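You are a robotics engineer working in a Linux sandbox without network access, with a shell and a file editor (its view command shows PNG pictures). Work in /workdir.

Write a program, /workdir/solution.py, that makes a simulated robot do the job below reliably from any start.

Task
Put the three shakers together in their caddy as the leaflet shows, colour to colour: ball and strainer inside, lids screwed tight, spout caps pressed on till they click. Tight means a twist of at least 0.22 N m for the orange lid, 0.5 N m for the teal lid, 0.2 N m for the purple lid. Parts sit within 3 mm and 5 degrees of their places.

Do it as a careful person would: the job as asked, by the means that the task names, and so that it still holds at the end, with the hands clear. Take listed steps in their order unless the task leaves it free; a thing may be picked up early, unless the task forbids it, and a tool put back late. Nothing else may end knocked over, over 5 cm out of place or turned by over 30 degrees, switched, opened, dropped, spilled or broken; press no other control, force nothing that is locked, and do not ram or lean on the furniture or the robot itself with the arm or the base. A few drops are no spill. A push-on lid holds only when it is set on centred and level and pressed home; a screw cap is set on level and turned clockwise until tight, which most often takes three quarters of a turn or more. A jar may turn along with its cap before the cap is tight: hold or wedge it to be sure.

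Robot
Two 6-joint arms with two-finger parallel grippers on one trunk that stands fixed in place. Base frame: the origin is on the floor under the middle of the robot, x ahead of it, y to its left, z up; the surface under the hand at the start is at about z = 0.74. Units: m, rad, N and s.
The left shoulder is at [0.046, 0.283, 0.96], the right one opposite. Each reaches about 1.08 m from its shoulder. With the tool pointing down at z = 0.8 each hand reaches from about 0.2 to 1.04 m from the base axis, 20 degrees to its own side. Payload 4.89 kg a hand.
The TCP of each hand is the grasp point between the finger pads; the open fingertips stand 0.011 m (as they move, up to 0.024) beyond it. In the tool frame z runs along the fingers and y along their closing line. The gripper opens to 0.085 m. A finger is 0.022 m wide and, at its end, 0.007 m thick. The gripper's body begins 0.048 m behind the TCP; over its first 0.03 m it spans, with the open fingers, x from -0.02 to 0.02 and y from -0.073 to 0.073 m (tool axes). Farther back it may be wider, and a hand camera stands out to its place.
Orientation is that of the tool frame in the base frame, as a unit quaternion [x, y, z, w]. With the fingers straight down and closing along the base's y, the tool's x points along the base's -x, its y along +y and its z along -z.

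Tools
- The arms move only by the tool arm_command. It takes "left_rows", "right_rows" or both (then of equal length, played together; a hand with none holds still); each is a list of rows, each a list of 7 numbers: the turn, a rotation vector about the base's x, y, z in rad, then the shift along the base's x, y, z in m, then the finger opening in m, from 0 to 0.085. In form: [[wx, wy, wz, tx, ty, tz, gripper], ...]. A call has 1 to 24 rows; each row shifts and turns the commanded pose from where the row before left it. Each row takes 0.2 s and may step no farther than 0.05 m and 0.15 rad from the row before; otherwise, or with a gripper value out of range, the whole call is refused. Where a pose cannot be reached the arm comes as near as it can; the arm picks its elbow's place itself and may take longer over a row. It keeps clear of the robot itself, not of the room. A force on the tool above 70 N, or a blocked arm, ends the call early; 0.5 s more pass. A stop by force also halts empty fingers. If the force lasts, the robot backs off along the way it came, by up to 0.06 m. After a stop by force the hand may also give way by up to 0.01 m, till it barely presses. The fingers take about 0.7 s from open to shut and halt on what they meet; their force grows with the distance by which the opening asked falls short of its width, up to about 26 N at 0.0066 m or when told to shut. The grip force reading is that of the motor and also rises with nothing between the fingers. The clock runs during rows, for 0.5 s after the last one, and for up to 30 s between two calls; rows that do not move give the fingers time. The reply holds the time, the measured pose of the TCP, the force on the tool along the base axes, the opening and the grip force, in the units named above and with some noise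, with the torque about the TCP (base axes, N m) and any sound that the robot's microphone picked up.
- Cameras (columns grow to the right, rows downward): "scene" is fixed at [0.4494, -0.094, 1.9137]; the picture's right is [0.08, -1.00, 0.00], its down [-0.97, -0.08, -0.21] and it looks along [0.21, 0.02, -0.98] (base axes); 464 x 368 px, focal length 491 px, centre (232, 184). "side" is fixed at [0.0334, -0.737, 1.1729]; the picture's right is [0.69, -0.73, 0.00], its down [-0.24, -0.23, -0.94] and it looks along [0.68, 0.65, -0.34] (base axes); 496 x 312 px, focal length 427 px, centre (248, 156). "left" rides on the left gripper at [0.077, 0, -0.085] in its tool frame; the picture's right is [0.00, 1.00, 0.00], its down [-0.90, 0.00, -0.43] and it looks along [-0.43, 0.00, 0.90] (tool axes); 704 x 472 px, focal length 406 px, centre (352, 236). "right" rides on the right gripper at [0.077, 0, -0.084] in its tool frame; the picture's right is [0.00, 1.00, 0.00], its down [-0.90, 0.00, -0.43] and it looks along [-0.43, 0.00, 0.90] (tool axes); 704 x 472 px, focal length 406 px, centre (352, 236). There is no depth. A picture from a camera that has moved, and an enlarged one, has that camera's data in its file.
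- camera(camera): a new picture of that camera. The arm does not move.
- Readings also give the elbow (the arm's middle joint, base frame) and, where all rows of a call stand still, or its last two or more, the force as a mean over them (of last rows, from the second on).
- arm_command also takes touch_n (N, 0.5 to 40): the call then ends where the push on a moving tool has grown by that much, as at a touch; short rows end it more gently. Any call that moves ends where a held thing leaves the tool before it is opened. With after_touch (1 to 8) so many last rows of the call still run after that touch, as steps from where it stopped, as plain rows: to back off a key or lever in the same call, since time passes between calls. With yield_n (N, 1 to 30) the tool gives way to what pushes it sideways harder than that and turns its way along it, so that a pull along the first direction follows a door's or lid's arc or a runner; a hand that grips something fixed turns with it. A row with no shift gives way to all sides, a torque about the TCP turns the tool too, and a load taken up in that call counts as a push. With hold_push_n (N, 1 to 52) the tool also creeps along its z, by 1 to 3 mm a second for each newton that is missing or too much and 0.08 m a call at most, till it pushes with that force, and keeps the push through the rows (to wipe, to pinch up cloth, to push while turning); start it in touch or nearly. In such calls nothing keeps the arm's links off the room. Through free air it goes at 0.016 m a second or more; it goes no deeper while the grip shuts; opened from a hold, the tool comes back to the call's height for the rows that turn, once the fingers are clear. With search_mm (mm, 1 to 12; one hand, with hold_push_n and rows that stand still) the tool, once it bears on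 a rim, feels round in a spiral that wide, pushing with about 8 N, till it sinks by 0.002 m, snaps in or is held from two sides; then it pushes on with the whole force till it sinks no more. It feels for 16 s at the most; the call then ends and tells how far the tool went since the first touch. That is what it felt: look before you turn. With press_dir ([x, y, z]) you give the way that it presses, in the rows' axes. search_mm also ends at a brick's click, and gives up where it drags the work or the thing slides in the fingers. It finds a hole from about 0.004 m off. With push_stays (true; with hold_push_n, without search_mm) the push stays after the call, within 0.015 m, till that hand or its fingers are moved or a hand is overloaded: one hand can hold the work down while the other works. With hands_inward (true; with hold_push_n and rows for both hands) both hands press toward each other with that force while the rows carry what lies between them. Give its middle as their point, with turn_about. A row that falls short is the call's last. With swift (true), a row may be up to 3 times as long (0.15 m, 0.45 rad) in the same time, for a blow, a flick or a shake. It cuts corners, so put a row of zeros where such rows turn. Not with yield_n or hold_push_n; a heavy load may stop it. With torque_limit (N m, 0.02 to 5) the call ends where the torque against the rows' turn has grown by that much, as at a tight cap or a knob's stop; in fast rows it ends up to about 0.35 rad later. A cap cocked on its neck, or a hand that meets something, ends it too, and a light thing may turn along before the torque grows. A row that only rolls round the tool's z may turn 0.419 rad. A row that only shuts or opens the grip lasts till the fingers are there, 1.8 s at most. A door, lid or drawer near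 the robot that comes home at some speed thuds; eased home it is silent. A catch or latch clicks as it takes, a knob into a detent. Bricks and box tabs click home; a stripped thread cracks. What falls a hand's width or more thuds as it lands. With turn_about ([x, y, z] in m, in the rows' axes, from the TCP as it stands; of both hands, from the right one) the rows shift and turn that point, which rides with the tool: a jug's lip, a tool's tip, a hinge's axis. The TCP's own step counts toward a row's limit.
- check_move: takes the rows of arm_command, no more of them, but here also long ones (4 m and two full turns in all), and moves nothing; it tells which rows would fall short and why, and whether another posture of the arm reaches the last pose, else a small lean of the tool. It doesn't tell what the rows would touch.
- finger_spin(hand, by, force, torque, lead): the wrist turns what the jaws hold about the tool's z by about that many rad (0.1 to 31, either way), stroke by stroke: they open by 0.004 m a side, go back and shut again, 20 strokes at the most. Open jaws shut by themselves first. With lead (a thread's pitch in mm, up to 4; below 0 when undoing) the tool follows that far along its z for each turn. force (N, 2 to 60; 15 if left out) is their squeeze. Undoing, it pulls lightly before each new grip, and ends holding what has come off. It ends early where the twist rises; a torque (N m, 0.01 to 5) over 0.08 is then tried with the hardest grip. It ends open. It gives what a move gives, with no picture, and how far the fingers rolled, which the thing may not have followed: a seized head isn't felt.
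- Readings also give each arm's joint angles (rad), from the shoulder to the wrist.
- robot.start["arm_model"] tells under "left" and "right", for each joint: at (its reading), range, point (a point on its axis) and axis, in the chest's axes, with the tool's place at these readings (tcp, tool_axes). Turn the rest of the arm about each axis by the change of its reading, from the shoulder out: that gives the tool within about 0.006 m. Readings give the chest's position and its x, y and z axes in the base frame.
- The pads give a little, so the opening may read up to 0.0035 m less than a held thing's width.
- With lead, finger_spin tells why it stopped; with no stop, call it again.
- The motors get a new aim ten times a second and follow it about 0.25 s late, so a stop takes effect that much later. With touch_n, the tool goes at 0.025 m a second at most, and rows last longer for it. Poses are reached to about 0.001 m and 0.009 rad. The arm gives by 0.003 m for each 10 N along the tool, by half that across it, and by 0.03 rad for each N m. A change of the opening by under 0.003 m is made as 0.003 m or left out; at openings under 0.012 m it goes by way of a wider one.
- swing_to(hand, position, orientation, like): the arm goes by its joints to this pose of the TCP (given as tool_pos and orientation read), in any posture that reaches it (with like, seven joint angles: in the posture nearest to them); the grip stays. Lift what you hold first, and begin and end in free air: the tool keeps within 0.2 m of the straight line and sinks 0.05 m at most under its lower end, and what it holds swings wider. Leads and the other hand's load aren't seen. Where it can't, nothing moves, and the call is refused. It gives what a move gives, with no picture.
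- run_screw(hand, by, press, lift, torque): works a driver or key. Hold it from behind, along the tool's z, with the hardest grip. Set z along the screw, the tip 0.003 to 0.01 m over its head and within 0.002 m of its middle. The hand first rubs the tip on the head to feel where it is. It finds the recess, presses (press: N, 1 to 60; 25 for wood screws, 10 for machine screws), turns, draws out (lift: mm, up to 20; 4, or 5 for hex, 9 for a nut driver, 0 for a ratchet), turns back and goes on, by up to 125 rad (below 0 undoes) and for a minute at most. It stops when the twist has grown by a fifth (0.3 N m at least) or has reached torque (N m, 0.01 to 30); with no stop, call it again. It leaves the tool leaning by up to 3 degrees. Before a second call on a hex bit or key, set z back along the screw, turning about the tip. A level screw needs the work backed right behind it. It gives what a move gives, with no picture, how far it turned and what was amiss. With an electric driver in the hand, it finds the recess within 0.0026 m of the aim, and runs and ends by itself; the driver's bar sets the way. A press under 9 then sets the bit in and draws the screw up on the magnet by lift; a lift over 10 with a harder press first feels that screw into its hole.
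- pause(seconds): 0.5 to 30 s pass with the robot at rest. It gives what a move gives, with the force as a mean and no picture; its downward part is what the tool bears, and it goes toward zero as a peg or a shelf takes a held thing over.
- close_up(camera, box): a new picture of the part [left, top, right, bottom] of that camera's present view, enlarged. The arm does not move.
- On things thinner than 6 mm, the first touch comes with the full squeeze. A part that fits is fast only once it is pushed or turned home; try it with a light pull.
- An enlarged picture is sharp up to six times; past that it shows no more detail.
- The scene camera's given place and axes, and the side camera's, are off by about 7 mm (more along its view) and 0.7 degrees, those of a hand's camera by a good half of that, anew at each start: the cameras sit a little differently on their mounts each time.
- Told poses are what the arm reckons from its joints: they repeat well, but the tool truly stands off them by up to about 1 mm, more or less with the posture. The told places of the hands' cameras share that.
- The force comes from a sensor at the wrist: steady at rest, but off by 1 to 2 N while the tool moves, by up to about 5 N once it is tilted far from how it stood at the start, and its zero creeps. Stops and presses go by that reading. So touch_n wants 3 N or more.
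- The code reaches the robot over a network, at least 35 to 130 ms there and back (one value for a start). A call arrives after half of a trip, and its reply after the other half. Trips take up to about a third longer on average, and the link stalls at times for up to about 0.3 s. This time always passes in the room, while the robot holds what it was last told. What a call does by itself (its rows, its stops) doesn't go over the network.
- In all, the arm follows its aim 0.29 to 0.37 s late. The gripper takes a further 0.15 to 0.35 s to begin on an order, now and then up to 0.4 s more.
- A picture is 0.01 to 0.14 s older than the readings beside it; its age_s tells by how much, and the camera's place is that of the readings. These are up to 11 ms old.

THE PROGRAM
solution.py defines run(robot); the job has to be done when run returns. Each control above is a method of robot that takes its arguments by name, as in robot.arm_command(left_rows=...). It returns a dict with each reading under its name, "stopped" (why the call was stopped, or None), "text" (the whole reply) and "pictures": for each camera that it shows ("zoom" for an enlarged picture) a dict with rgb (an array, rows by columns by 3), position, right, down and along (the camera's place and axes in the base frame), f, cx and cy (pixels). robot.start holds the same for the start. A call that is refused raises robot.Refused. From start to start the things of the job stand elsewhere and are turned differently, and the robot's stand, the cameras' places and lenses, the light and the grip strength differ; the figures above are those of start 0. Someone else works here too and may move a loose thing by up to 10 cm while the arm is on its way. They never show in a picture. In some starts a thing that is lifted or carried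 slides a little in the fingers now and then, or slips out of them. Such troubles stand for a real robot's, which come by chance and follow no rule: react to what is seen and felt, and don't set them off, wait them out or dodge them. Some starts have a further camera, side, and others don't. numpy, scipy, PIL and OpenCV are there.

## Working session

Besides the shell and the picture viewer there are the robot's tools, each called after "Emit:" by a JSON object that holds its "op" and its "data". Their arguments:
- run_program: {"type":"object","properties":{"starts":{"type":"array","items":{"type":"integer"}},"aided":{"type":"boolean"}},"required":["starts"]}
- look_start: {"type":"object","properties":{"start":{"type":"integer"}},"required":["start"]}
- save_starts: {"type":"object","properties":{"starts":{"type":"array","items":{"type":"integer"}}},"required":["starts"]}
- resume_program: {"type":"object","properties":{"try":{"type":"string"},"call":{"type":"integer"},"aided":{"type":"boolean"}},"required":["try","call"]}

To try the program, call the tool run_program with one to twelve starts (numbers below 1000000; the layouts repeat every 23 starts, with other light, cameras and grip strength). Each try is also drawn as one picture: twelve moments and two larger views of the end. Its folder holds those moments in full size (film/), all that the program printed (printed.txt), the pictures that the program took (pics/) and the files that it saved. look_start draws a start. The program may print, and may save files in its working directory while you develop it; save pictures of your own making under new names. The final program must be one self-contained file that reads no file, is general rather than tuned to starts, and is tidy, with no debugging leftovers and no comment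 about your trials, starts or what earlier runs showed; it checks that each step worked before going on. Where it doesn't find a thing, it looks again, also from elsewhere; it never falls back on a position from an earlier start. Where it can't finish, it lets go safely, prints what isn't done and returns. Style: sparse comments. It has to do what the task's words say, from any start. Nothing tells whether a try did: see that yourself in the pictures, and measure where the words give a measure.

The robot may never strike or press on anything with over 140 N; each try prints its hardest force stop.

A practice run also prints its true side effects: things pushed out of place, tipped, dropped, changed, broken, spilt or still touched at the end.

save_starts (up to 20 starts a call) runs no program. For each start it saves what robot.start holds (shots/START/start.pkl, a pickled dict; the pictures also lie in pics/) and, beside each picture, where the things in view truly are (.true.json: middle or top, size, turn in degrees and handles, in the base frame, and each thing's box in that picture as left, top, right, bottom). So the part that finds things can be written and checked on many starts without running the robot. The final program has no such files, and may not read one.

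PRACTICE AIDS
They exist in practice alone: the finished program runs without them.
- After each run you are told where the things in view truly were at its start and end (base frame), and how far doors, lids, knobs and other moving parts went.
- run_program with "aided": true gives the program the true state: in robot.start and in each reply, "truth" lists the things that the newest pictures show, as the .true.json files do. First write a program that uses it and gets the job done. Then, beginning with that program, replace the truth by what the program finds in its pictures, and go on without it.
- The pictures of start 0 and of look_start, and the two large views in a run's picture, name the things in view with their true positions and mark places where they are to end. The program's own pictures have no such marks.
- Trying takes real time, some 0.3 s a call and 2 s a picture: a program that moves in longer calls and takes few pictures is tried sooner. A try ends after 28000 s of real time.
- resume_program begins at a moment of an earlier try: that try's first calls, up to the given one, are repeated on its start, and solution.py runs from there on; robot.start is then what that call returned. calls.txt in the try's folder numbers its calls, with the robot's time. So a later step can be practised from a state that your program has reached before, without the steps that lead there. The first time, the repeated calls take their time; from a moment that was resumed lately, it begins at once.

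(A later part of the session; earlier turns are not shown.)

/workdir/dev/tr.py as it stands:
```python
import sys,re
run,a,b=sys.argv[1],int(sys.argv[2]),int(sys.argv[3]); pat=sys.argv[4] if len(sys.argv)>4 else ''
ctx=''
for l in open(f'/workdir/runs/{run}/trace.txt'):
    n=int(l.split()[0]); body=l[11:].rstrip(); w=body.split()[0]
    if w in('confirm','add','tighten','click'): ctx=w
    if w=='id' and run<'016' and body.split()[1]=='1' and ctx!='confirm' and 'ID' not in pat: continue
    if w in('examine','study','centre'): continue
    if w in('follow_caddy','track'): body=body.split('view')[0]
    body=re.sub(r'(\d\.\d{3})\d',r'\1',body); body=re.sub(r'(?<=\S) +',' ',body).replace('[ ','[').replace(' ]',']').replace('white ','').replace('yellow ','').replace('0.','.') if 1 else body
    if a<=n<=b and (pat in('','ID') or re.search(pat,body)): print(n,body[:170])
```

```bash
cd /workdir; python dev/tr.py 021_start239 0 700 'strainer|!!!' | cut -c1-130 | head -50; python dev/tr.py 021_start251 255 290 | cut -c1-130 | head -40
```

```text
28    <strainer [.506 .249 .759] tilt .8 sh .91>
28    <strainer [.599 .255 .758] tilt .7 sh .90>
28    <strainer [.862 .396 .751] tilt .7 sh .90>
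190  add strainer [orange, teal, purple]
190    pick left <strainer [.863 .397 .750] tilt .0 sh .90>
195        id 2 <strainer [.863 .396 .751] tilt .5 sh .79> lead 89
195        = <strainer [.863 .396 .751] tilt .5 sh .79>
203      !!! the fingers missed the strainer
203  add strainer [orange, teal, purple]
203    pick left <strainer [.599 .255 .758] tilt .7 sh .90>
206        forget <strainer [.863 .396 .751] tilt .0 sh .79>
208        id 2 <strainer [.597 .257 .758] tilt .6 sh .86> lead 105
208        = <strainer [.597 .257 .758] tilt .6 sh .86>
214      forget <strainer [.597 .257 .758] tilt .0 sh .86>
217        -> <strainer [.629 -.063 .904] tilt 1.5 sh .60>
221    confirm left purple strainer
224      id 1 <strainer [.594 -.064 .866] tilt .5 sh .80> lead 52
224  add strainer [orange, teal]
224    pick left <strainer [.505 .251 .758] tilt .0 sh .91>
228        id 2 <strainer [.505 .251 .759] tilt .5 sh .84> lead 101
228        = <strainer [.505 .251 .759] tilt .5 sh .84>
234      forget <strainer [.505 .251 .759] tilt .0 sh .84>
237        -> <strainer [.631 .029 .905] tilt 1.1 sh .63>
241    confirm left teal strainer
244      id 1 <strainer [.595 .030 .867] tilt .5 sh .78> lead 50
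244  add strainer [orange]
244    pick left <strainer [.816 .421 .750] tilt .1 sh .82>
248        id 2 <strainer [.814 .420 .750] tilt .6 sh .80> lead 94
248        = <strainer [.814 .420 .750] tilt .6 sh .80>
254      forget <strainer [.814 .420 .750] tilt .0 sh .80>
257        -> <strainer [.630 .123 .905] tilt .5 sh .68>
261    confirm left orange strainer
264      id 1 <strainer [.595 .124 .866] tilt .4 sh .83> lead 57
256         STOP stopped in row 7 (left hand): the force on the tool changed by as much as was asked; the commanded pose now li
256      -> True
258    confirm left teal strainer
261      id 1 <strainer [.641 -.120 .868] tilt 2.8 sh .60> lead 23
261      -> True
261    -> True
261  add strainer [orange]
261    pick left <strainer [.950 .254 .753] tilt 15.5 sh .62>
265        id 2 <strainer [.952 .254 .752] tilt 149.4 sh .61> lead 23
265        = <strainer [.952 .254 .752] tilt 149.4 sh .61>
268      forget <strainer [.952 .254 .752] tilt 149.4 sh .61>
268      !!! the strainer has moved
268  add strainer [orange]
268    confirm right orange strainer
271      id 1 <strainer [.644 -.025 .868] tilt 7.6 sh .34> lead -15
273      id 2 <strainer [.644 -.025 .866] tilt 1.1 sh .40> lead -14
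275      id 3 <strainer [.645 -.025 .865] tilt 1.2 sh .38> lead -28
275      -> False
279    pick left <strainer [.948 .256 .755] tilt 149.7 sh .61>
283        id 2 <strainer [.952 .255 .752] tilt 149.4 sh .65> lead 28
283        = <strainer [.952 .255 .752] tilt 149.4 sh .65>
286      forget <strainer [.952 .255 .752] tilt 149.4 sh .65>
286      !!! the strainer has moved
286  add strainer [orange]
286    confirm right orange strainer
289      id 1 <strainer [.644 -.025 .869] tilt 7.4 sh .35> lead -14
```

View /workdir/runs/021_start239/film.png

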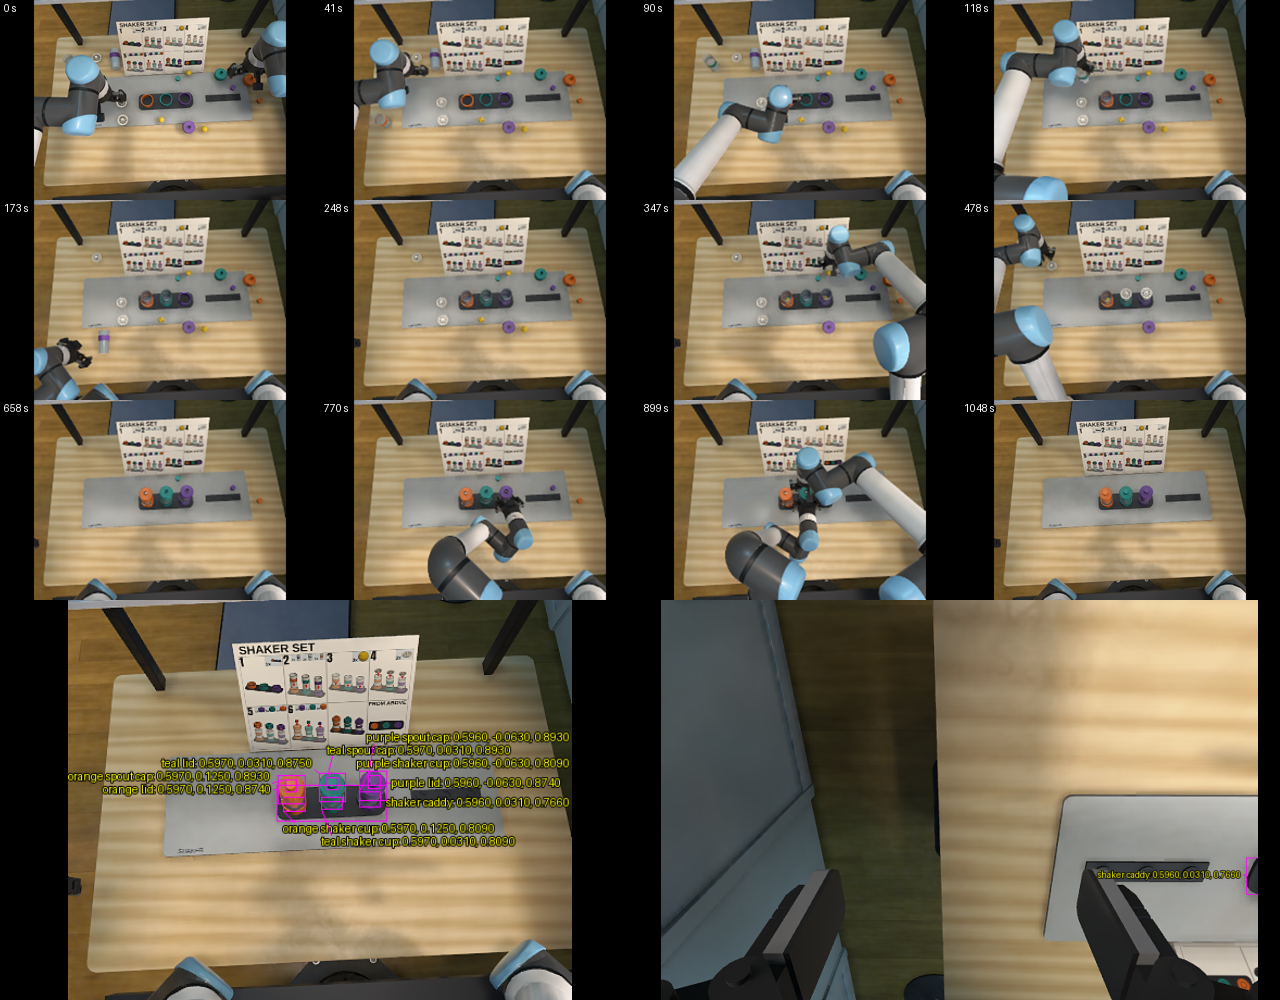

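```bash
cd /workdir; ls; wc -l src/*; cat src/e_job.py
```

```text
__pycache__
base_exp.py
build.sh
dev
dump.py
mont.py
pics
runs
shots
solution.py
src
src_v1
src_v2
start0
tmp
  203 src/a_geometry.py
  475 src/b_vision.py
  155 src/c_motion.py
  195 src/d_watch.py
  459 src/e_job.py
 1487 total


# ---------------------------------------------------------------- handling

# Ways to hold a part: its width there, the middle of that stretch along its axis, how far past that middle the
# fingertips may go, how far they pass the axis, the largest angle between tool and axis (degrees), and a cost.
GRIPS = {
    'cup': [(0.053, 0, -0.023, 0.012, 180, 0), (0.052, 0, -0.034, 0.006, 180, 0.4), (0.053, 0, 0.005, 0.01, 180, 0.6)],
    'ball': [(0.0296, 0, 0.009, 0.009, 50, 0), (0.0296, 0, 0.005, 0.005, 50, 0.4)],
    'strainer': [(0.0127, 0.005, 0.004, 0.004, 30, 0), (0.053, -0.002, 0.01, 0.007, 180, 0.6), (0.053, -0.002, 0.006, 0.004, 180, 0.9)],
    'lid': [(0.0606, -0.007, 0.0085, 0.009, 180, 0), (0.0606, -0.007, 0.004, 0.005, 180, 0.4)],
    'cap': [(0.0255, 0, 0.0055, 0.006, 180, 0), (0.0255, 0, 0.0055, 0.002, 180, 0.2), (0.0255, 0, 0.003, 0.002, 180, 0.5)]}
STRAIGHT, LEANS = np.radians(22), np.radians([-58, 45])
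TOPPLE = {'cup': 0.03, 'ball': np.pi, 'strainer': 0.85, 'lid': 0.75, 'cap': 0.3}
SLUMP = {'cup': np.pi / 2, 'ball': 0, 'strainer': 2.6, 'lid': 2.58, 'cap': np.pi / 2}
HOVER = 0.07


def upright(R, held, p):
    """The tool pose, nearest to the axes R, that has the held thing upright at p."""
    R = frame(np.zeros(3), R @ held.axis)[:3, :3].T @ R
    return pose(R, p - R @ held.p)


def about(T, p, angles):
    """T turned about the vertical through p."""
    return pose(turn(np.multiply.outer(angles, UP)), p) @ shifted(T, -p)


def crowding(gap):
    return np.where(gap > 0.001, 40 * np.clip(0.015 - gap, 0, None) + 400 * np.clip(0.005 - gap, 0, None), np.inf)


class Handler(Watcher):
    """Picks parts up however they lie, and stands them upright if need be."""

    def plan_grasp(self, arm, thing, near=None, at=None):
        """The best grasp of the thing, were it at that pose: cost, tool pose, opening and width.
        With near, only grasps that are turned about like that tool pose count."""
        room, thing = self.room(arm, [thing]), thing if at is None else thing.at(at)
        base = frame(thing.p, thing.axis)
        leans = np.radians([0, *(k * a for a in (10, 20, 30, 40, 50, 60, 75, 90, 105, 120, 135, 150, 165) for k in (1, -1)), 180])
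        lean, heading = (x.ravel() for x in np.meshgrid(leans, np.radians(np.arange(0, 360, 10)) + np.arctan2(*thing.axis[1::-1])))
        R = base[:3, :3] @ pointing(heading, lean)
        slope = angle(R[:, :, 2], -UP)
        tilt = np.maximum(lean - LEANS[1], LEANS[0] - lean).clip(0)
        again = np.where(tilt < TOPPLE[thing.kind], 3 + tilt, 6) * (abs(lean) > STRAIGHT) * (thing.kind != 'ball')
        outward = np.arctan2(*(thing.p - arm.base)[1::-1])
        effort = again + 1.2 * np.minimum(abs(lean), 1) + 0.4 * slope + 0.15 * angle(R[:, :, 1], turn(outward * UP) @ LEFT)
        allowed = (slope < 1.08) & (True if near is None else (R * near[:3, :3]).sum((1, 2)) > 2.85)
        best = np.inf, None, None, None
        for (width, middle, past, over, steepest, extra), (play, tight) in itertools.product(GRIPS[thing.kind], ((0.016, 0), (0.007, 0.4))):
            order = np.argsort(effort)
            order = order[(allowed & (abs(lean) <= np.radians(steepest) + 1e-6))[order]]
            for i in np.array_split(order, 1 + len(order) // 40):
                if not len(i) or effort[i[0]] + extra + tight > best[0]:
                    break
                along = middle + np.where(abs(lean[i]) < 1.6, 1, -1) * (over * abs(np.cos(lean[i])) + 0.011 * abs(np.sin(lean[i])) - past)
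                T = pose(R[i], thing.p + np.outer(along, thing.axis) + (over - fingertip(width)) * R[i, :, 2])
                coming = np.array([shifted(T, -back * R[i, :, 2]) for back in (0, 0.02, 0.045, HOVER)])
                going = np.array([shifted(T, up * UP) for up in (0, 0.03, 0.06)])
                gap = np.minimum(self.gaps(arm, coming, room, width + play).min(0), self.gaps(arm, going, room, width).min(0))
                cost = effort[i] + extra + tight + crowding(gap) + 3 * np.clip(0.25 - arm.inverse(T)[1], 0, None)
                if cost.min() < best[0]:
                    best = cost.min(), T[cost.argmin()], width + play, width
        return best

    def nudge(self, arm, thing):
        """Rolls or drags a hemmed-in thing toward more room, under the shut fingertips."""
        ways = directions(90, 12) if thing.tilt < 0.8 else [k * unit(np.cross(UP, thing.axis)) for k in (1, -1)]
        way = min(ways, key=lambda way: sum(min(self.plan_grasp(arm, thing, at=shifted(thing.T, by * way))[0], 30) for by in (0.025, 0.05)))
        heading, lean = (x.ravel() for x in np.meshgrid(np.radians(np.arange(0, 360, 15)), np.radians([0, 15, -15, 30, -30, 45, -45])))
        R, reach = pointing(heading, lean), min(thing.shape.radius, 0.009 if thing.kind in ('lid', 'strainer') else 1)
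        top = thing.p + UP * thing.shape.below(-thing.axis) - 0.4 * reach * way
        T = pose(R, top - fingertip(0) * R[:, :, 2] - 0.01 * np.sign(lean)[:, None] * R[:, :, 0])
        poses = np.array([shifted(T, d) for d in (0.03 * UP, -0.004 * UP, 0.04 * way)])
        cost = crowding(self.gaps(arm, poses, self.room(arm, [thing]), 0).min(0)) + abs(lean)
        if cost.min() < np.inf:
            self.grip(arm, 0)
            self.travel(arm, poses[0, cost.argmin()])
            if self.feel(arm, shifted(T[cost.argmin()], -0.006 * UP), 3, 0.015):
                self.command(arm, np.tile([0, 0, 0, *0.0017 * way], (24, 1)), hold_push_n=3, press_dir=[0, 0, -1])
                thing.T = shifted(thing.T, 0.02 * way)
            self.move(arm, shifted(arm.at, 0.03 * UP), 0.04)

    def pick(self, arm, thing):
        views = self.study(arm, thing)
        self.refine(views, thing)
        _, T, opening, width = self.plan_grasp(arm, thing)
        if T is None:
            if self.plan_grasp(self.other(arm), thing)[1] is None:
                self.nudge(arm, thing)
            raise Trouble(f'there is no room to grasp the {thing}')
        self.grip(arm, opening)
        self.travel(arm, shifted(T, -HOVER * T[:3, 2]))
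        view = self.photo(arm)
        self.notice(view)
        if thing not in self.loose or not self.refine([*views, view], thing):
            raise Trouble(f'the {thing} has moved')
        _, T, opening, width = self.plan_grasp(arm, thing, T)
        if T is None:
            raise Trouble(f'there is no room to grasp the {thing}')
        self.grip(arm, opening)
        self.move(arm, shifted(T, -(HOVER - 0.015) * T[:3, 2]))
        if self.feel(arm, T, 6) and norm(arm.at[:3, 3] - T[:3, 3]) > 0.003:
            self.withdraw(arm)
            raise Trouble(f'the fingers met something on their way to the {thing}')
        self.grip(arm, 0)
        if not -0.012 < arm.width - width < 0.004:
            self.grip(arm, opening)
            self.withdraw(arm)
            raise Trouble(f'the fingers missed the {thing}')
        self.forget(thing)
        local = np.linalg.inv(arm.at) @ thing.T
        arm.held = thing.at(frame(local[:3, 3] * [1, 0, 1], unit(local[:3, 2] * [1, 0, 1])))
        self.move(arm, [shifted(arm.at, up * UP) for up in (0.01, 0.06)], np.array([0.04, 0.1]))

    def release(self, arm, play=0.012):
        arm.held = None
        self.grip(arm, arm.width + play)
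        self.withdraw(arm, 0.05)

    def set_down(self, arm):
        """Sets the held thing on a free spot: upright if the hand can lean that far, else ready to be stood up."""
        held, room = arm.held, self.room(arm)
        lean = np.arctan2(-held.axis[0], -held.axis[2])
        stances = [(abs(tilt), tilt) for tilt in (lean - np.clip(lean, *(LEANS * k)) for k in (1, 0.85, 0.6)) if abs(tilt) < TOPPLE[held.kind]]
        stances += [(3, tilt) for tilt in SLUMP[held.kind] * np.array([1, -1])] + [(6, lean)]
        places = [(x, y, MAT) for x in (-0.07, 0.06) for y in (-0.36, -0.28, -0.21, 0.21, 0.28, 0.36)]
        places += [(x, y, TABLE) for x in (-0.21, -0.27) for y in np.linspace(-0.42, 0.42, 9)]
        places = mapped(self.mat, np.array(places))
        free = Room(furniture(None, None)[0], [solid for thing in self.things for solid in thing.solids()], (np.zeros((1, 3)), 0))
        space = free.clearance(places[:, None] + 0.04 * UP, np.zeros(1)) - np.hypot(held.shape.radius, held.shape.half)
        places, space, options = places[space > 0.01], space[space > 0.01], []
        remote = norm(places - arm.at[:3, 3]) + 15 * np.clip(0.06 - space, 0, None) + ~self.other(arm).reaches(places + 0.08 * UP)
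        hand = hand_balls(arm.width)
        for effort, tilt in stances:
            R = pointing(np.radians(np.arange(0, 360, 20)), np.array((lean - tilt + np.pi) % (2 * np.pi) - np.pi))
            tips = (hand[:, 3] - (hand[:, :3] - held.p) @ R[0, 2]).max()
            T = pose(R, places[:, None] + UP * max(held.shape.below(R[0] @ held.axis), min(tips, 0.03) + 0.001) - R @ held.p).reshape(-1, 4, 4)
            leaving = np.array([T, shifted(T, -0.05 * T[:, :3, 2])])
            gap = np.minimum(self.gaps(arm, leaving, room, arm.width + 0.014).min(0), self.gaps(arm, shifted(T, 0.04 * UP), room, arm.width, True))
            cost = effort + crowding(gap) + 3 * np.clip(0.3 - arm.inverse(T)[1], 0, None)
            cost += np.repeat(remote, len(R))
            options += [(cost[i], effort, T[i]) for i in np.argsort(cost)[:30] if cost[i] < np.inf]
        best = np.inf, None, None
        for cost, effort, T in sorted(options, key=lambda option: option[0]):
            if cost < best[0] and effort > 2:
                cost += min(self.plan_grasp(arm, held, at=T @ held.T)[0], 9) - 4
            if cost < best[0]:
                best = cost, effort, T
        _, effort, T = best
        if T is None:
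            raise Trouble(f'there is no room to set the {held} down')
        self.travel(arm, shifted(T, 0.04 * UP))
        self.move(arm, shifted(T, 0.015 * UP))
        self.feel(arm, shifted(T, -0.012 * UP), 3.5, 0.012)
        thing = held.at(arm.at @ held.T)
        if effort < 2:
            thing.T = pose(p=thing.p + UP * (held.shape.half - held.shape.below(thing.axis)))
        self.loose.append(thing)
        self.release(arm, 0.014)


# ---------------------------------------------------------------- the job

# Heights of each part's middle over that of its well: where it begins to enter, where it first rests, and its place.
HEIGHTS = {'cup': (0.07, 0.04, 0.04), 'ball': (0.109, 0.109, 0.004), 'strainer': (0.106, 0.098, 0.098),
           'lid': (0.12, 0.112, 0.1055), 'cap': (0.137, 0.125, 0.124)}
TIGHT = {'orange': 0.22, 'teal': 0.5, 'purple': 0.2}
STEPS = ('cup', 'ball', 'strainer', 'lid', 'twist', 'cap', 'click')


class Job(Handler):
    def seat(self, colour, kind, stage):
        """Where the part's middle belongs at this stage, centred on what carries it."""
        shaker = self.shakers[colour]
        under = shaker[{'cup': 'well', 'cap': 'lid'}.get(kind, 'cup')]
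        return np.r_[under.p[:2], shaker['well'].p[2] + HEIGHTS[kind][stage]]

    def targets(self, arm, thing, colours):
        """Those of the shakers that the thing belongs to and that the arm can bring it to."""
        above = {'cup': 0.03, 'ball': 0, 'strainer': 0.012}.get(thing.kind, 0) * UP
        return [colour for colour in colours if (thing.kind in PLAIN or thing.colour == colour)
                and arm.reaches(self.seat(colour, thing.kind, 1) + above)]

    def hands(self, colour):
        """The arm that works on a shaker from above, and the other."""
        return (self.right, self.left) if self.right.reaches(self.seat(colour, 'lid', 0) + 0.02 * UP) else (self.left, self.right)

    def fetch(self, kind, colours):
        """Picks up the handiest loose part of the kind, and gives the arm that holds it."""
        options = [(self.plan_grasp(arm, thing)[0] + 2 * max(0, arm.side * (self.mat[1, 3] - thing.p[1]))
                    + thing.failures + 5 * (not self.targets(arm, thing, colours)), arm, thing)
                   for thing in self.loose if thing.kind == kind and (kind in PLAIN or thing.colour in colours) for arm in self.arms]
        if not options:
            return None
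        _, arm, thing = min(options, key=lambda option: (option[0], option[2].failures, norm(option[2].p - option[1].base)))
        thing.failures += 1
        self.pick(arm, thing)
        return arm

    def aim(self, arm, colour):
        """Carries the held part over its shaker, and measures both in one picture."""
        held, shaker = arm.held, self.shakers[colour]
        entry, rest = (self.seat(colour, held.kind, stage) for stage in (0, 1))
        headings = np.radians(np.arange(-120, 121, 15))
        T = about(upright(pointing(0., 0.), held, rest), rest, headings)
        over = shifted(T, entry - rest + 0.03 * UP - 0.035 * unit(T[:, :3, 0] * [1, 1, 0]))
        leaving = np.array([T, shifted(T, -0.05 * T[:, :3, 2])])
        gap = np.minimum(self.gaps(arm, leaving, self.room(arm, list(shaker.values())), arm.width + 0.012).min(0),
                         self.gaps(arm, over, self.room(arm), arm.width, True))
        cost = crowding(gap) + 0.3 * abs(headings)
        if cost.min() == np.inf:
            raise Trouble(f'there is no room to put the {held} in')
        self.travel(arm, over[cost.argmin()])
        view = self.photo(arm)
        thing = self.examine(arm, view)
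        if thing.tilt > STRAIGHT:
            raise Trouble(f'the {held} has turned in the fingers')
        if self.track(view, colour, thing):
            return True
        self.locate_caddy(arm)
        return False

    def lower(self, arm, colour):
        """Lowers the held part into its place, and tells whether it got there."""
        held = arm.held
        entry, rest = (self.seat(colour, held.kind, stage) for stage in (0, 1))
        self.move(arm, [upright(arm.at[:3, :3], held, entry + up * UP) for up in (0.025, 0.012, 0.004)], np.array([0.06, 0.05, 0.03]))
        if held.kind == 'ball':
            tips = arm.at[2, 3] - fingertip(arm.width)
            self.move(arm, shifted(arm.at, UP * (self.shakers[colour]['cup'].p[2] + SHAPES['cup'].half + 0.004 - tips)), 0.03)
            return True
        self.feel(arm, shifted(arm.at, UP * (rest[2] - entry[2] - 0.008)), 4, 0.015)
        overhang = fingertip(arm.width) - held.p[2] - held.shape.half if held.kind == 'cap' else 0
        if (arm.at @ held.T)[2, 3] < rest[2] + 0.003 + np.clip(overhang, 0, 0.006):
            return True
        self.move(arm, upright(arm.at[:3, :3], held, entry + 0.025 * UP), 0.05)
        return False

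    def press(self, arm, force):
        """Presses straight down in small steps, eases off again, and tells whether there was a click."""
        before, clicked = arm.force[2], False
        for _ in range(14):
            reply = self.command(arm, [[0, 0, 0, 0, 0, -0.0015]])
            clicked = 'snap' in reply['text'] or 'click' in reply['text']
            if clicked or reply['stopped'] or arm.force[2] - before > force:
                break
        self.command(arm, [[0, 0, 0, 0, 0, 0.00045 * np.clip(arm.force[2] - before, 0, 40)]])
        return clicked

    def confirm(self, arm, colour, kind):
        """Looks whether a part of the kind sits in its place. One that is found askew counts as loose again."""
        shaker, views = self.shakers[colour], []
        shaker.pop(kind, None)
        part = Thing(kind, PLAIN.get(kind, colour), np.eye(4))
        ways = [(0.27, 0, 3)] if kind == 'ball' else [(0.21, heading, 70 if kind in ('lid', 'cap') else 40) for heading in (0, 40, -40)]
        for view in self.looks(arm, self.seat(colour, kind, 2), ways):
            self.mind_caddy(view)
            views.append(view)
            low, high = (self.seat(colour, kind, stage) for stage in (2, 1))
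            if kind == 'ball':
                part.T = pose(p=low)
                floor = low + 0.013 * np.array(directions(90, 12) + directions(30, 6))
                seated = view.read(view.mask('yellow'), view.pixels(floor)).mean() > 0.15
            else:
                trials = [part.at(frame((low + high) / 2 + up * UP, axis)) for up in (0, 0.008) for axis in (UP, *directions(14, 4))]
                part = identify(views, trials[:1 if len(views) == 1 else None], self.besides(), SEATED)
                level = part.tilt * max(part.shape.radius, part.shape.half) < 0.0025
                seen = part.share > 0.45 and view.shows_knob(part) if kind == 'strainer' else part.share > 0.5
                seated = seen and level and norm((part.p - low)[:2]) < 0.003 and low[2] - 0.0025 < part.p[2] < high[2] + 0.0025
            if seated:
                part.T = pose(p=[*(low if kind in PLAIN else part.p)[:2], np.clip(part.p[2], low[2], high[2])])
                shaker[kind] = part
                self.loose = [thing for thing in self.loose if norm(thing.p - part.p) > 0.03 and not (thing.like(part) and kind not in PLAIN)]
                return True
        if part.share > 0.6 and all(norm(thing.p - part.p) > 0.02 for thing in self.loose):
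            self.loose.append(part)
        return False

    def add(self, kind, colours):
        """Puts one part of the kind into one of these shakers, or brings it nearer to that. False if none is to be found."""
        self.recover()
        if any(part[0] == kind for part in self.missing()):
            if any([self.confirm(self.hands(colour)[0], colour, kind) for colour in colours]):
                return True
        self.search()
        arm = self.fetch(kind, colours)
        if arm is None:
            return False
        held = arm.held
        targets = self.targets(arm, held, colours)
        if not targets or angle(held.axis, -UP) > STRAIGHT + 0.1 or kind == 'strainer' and arm.width > 0.02:
            self.set_down(arm)
            return True
        colour = max(targets, key=lambda one: norm(self.shakers[one]['well'].p - arm.base))
        if not any(self.aim(arm, colour) and self.lower(arm, colour) for _ in range(4)):
            raise Trouble(f'the {held} does not go in')
        clicked = kind == 'cap' and self.press(arm, 24)
        self.release(arm, 0.009 if kind == 'ball' else 0.012)
        self.last_seen = arm.at[:3, 3]
        if not self.confirm(arm, colour, kind):
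            raise Trouble(f'the {held} does not sit in its place')
        if clicked:
            self.shakers[colour]['click'] = True
        return True

    def centre(self, arm, colour, view):
        """Measures the lid between the open fingers and sets the hand on its axis."""
        lid, cup = (self.shakers[colour][kind] for kind in ('lid', 'cup'))
        trial = lid.at(lid.T)
        if fit([view], [trial], (0.002, 0.002, 0.004, 0.02, 0.02, 0.02), self.besides(lid)) < 0.28:
            raise Trouble(f'the {lid} is not where it should be')
        lid.T, cup.T = pose(p=trial.p), pose(p=[*trial.p[:2], cup.p[2]])
        return pose(pointing(np.arctan2(-arm.at[0, 1], arm.at[1, 1]), 0.), lid.p + 0.004 * UP)

    def roll(self, arm, by, **options):
        count = 1 + int(abs(by) / 0.4)
        return self.command(arm, np.tile([0, 0, by / count, 0, 0, 0], (count, 1)), **options)

    def run_down(self, arm, colour):
        """Turns the lid clockwise in long strokes until it is down, or the cup turns along. Ends open round the lid."""
        lid, limit = self.shakers[colour]['lid'], arm.limits[5, 1] - 0.1
        self.grip(arm, 0.071)
        self.travel(arm, pose(pointing(0., 0.), lid.p + 0.06 * UP))
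        if self.feel(arm, self.centre(arm, colour, self.photo(arm)), 6):
            raise Trouble(f'the fingers met something on their way to the {lid}')
        for _ in range(4):
            if lid.p[2] < self.seat(colour, 'lid', 2)[2] + 0.0008:
                break
            self.roll(arm, arm.inverse(arm.at[None])[0][0, 5] * -arm.side + limit)
            self.move(arm, self.centre(arm, colour, self.photo(arm)))
            self.grip(arm, 0)
            stopped = self.roll(arm, -2 * limit, hold_push_n=5, torque_limit=0.3)['stopped']
            self.grip(arm, 0.071)
            self.centre(arm, colour, self.photo(arm))
            if stopped:
                break
        self.roll(arm, arm.inverse(np.array([arm.at, pose(pointing(0., 0.), arm.at[:3, 3])]))[0][:, 5] @ [-arm.side, arm.side])

    def hold_cup(self, arm, colour):
        """Takes hold of the cup from the front, under the other hand."""
        shaker = self.shakers[colour]
        heading, lean = (x.ravel() for x in np.meshgrid(np.radians(np.arange(-30, 31, 5)), np.radians([48, 52, 56])))
        R = pointing(heading + np.arctan2(*shaker['well'].T[1::-1, 0]), lean)
        T = pose(R, shaker['cup'].p + 0.005 * UP - 0.008 * R[:, :, 2])
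        coming = np.array([shifted(T, -back * R[:, :, 2]) for back in (0, 0.03, 0.06, 0.09)])
        cost = crowding(self.gaps(arm, coming, self.room(arm, list(shaker.values())), 0.067).min(0)) + abs(heading) - 2 * lean
        if cost.min() == np.inf:
            raise Trouble(f'there is no room to hold the {colour} cup')
        self.grip(arm, 0.067)
        self.travel(arm, coming[3, cost.argmin()])
        before = shaker['cup'].p
        if not self.track(self.photo(arm), colour) or self.feel(arm, shifted(T[cost.argmin()], shaker['cup'].p - before), 6):
            raise Trouble(f'the way to the {colour} cup is not free')
        self.grip(arm, 0)

    def twist(self, arm, colour):
        """Turns the lid in small steps against the held cup, and gives the highest twist."""
        wanted, most = TIGHT[colour] + 0.38, 0
        for _ in range(12):
            self.roll(arm, 0.45 - np.arctan2(-arm.at[0, 1], arm.at[1, 1]))
            self.move(arm, self.centre(arm, colour, self.photo(arm)))
            idle = arm.moment[2]
            self.grip(arm, 0)
            twist = max(most, 0.15)
            while most < wanted and np.arctan2(-arm.at[0, 1], arm.at[1, 1]) > -0.45:
                self.check(arm, self.roll(arm, -0.07 if twist < 0.15 else -np.clip((wanted - twist) / 14, 0.015, 0.04))['stopped'])
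                twist = arm.moment[2] - idle
                most = max(most, twist)
            self.roll(arm, 0.03 * most)
            self.grip(arm, 0.071)
            if most > TIGHT[colour] + 0.2:
                break
        return most

    def tighten(self, colour):
        (top, side), lid = self.hands(colour), self.shakers[colour]['lid']
        if lid.p[2] > self.seat(colour, 'lid', 2)[2] + 0.002:
            self.run_down(top, colour)
            self.withdraw(top)
        try:
            self.hold_cup(side, colour)
            self.grip(top, 0.071)
            self.travel(top, pose(pointing(0., 0.), lid.p + 0.06 * UP), alone=False)
            try:
                if self.feel(top, self.centre(top, colour, self.photo(top)), 6):
                    raise Trouble(f'the fingers met something on their way to the {lid}')
                twist = self.twist(top, colour)
            finally:
                self.grip(top, 0.071)
                self.withdraw(top)
                self.park(top)
        finally:
            self.grip(side, 0.067)
            self.withdraw(side, 0.09)
        for view in self.looks(side, lid.p, [(0.21, 0, 70)]):
            self.centre(side, colour, view)
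        if twist < TIGHT[colour] + 0.1 or lid.p[2] > self.seat(colour, 'lid', 2)[2] + 0.0025:
            raise Trouble(f'the {lid} is not down and tight')
        self.shakers[colour]['twist'] = twist

    def click(self, colour):
        """Presses a cap home with the shut fingertips."""
        arm, cap = self.hands(colour)[0], self.shakers[colour]['cap']
        top = pose(pointing(0., 0.), cap.p + UP * (cap.shape.half + fingertip(0)))
        self.grip(arm, 0)
        self.travel(arm, shifted(top, 0.02 * UP))
        clicked = self.feel(arm, shifted(top, -0.004 * UP), 4, 0.015) and self.press(arm, 32)
        self.withdraw(arm, 0.04)
        if not (self.confirm(arm, colour, 'cap') and clicked):
            raise Trouble(f'the {cap} has not clicked')
        self.shakers[colour]['click'] = True

    def recover(self):
        """Sets down what a hand still holds."""
        for arm in self.arms:
            if arm.held:
                self.command(arm, np.zeros((2, 6)))
                if arm.width > 0.006:
                    self.set_down(arm)
                else:
                    self.last_seen, arm.held = arm.at[:3, 3], None

    def attempt(self, action, *arguments):
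        try:
            return action(*arguments)
        except (Trouble, self.robot.Refused, np.linalg.LinAlgError) as trouble:
            print(trouble)
            if action != self.recover:
                self.attempt(self.recover)

    def work(self):
        for k, step in enumerate(STEPS):
            self.absent, misses = set(), 0
            for n in range(18 if step in PARTS else 6):
                colours = [colour for colour, shaker in self.shakers.items() if step not in shaker and all(x in shaker for x in STEPS[:k])]
                if not colours or misses == 2:
                    break
                if step not in PARTS:
                    self.attempt(self.tighten if step == 'twist' else self.click, colours[n % len(colours)])
                else:
                    misses += self.attempt(self.add, step, colours) is False

    def finish(self):
        self.attempt(self.recover)
        for arm in self.arms:
            self.attempt(self.park, arm)
        for colour in COLOURS:
            undone = [step for step in STEPS if step not in self.shakers.get(colour, ())]
            print(f'{colour} shaker:', 'not done: ' + ', '.join(undone) if undone else f'done, lid tight at {self.shakers[colour]["twist"]:.2f} N m')


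def run(robot):
    job = Job(robot)
    if job.attempt(job.survey) or job.attempt(job.survey):
        job.work()
    job.finish()
```

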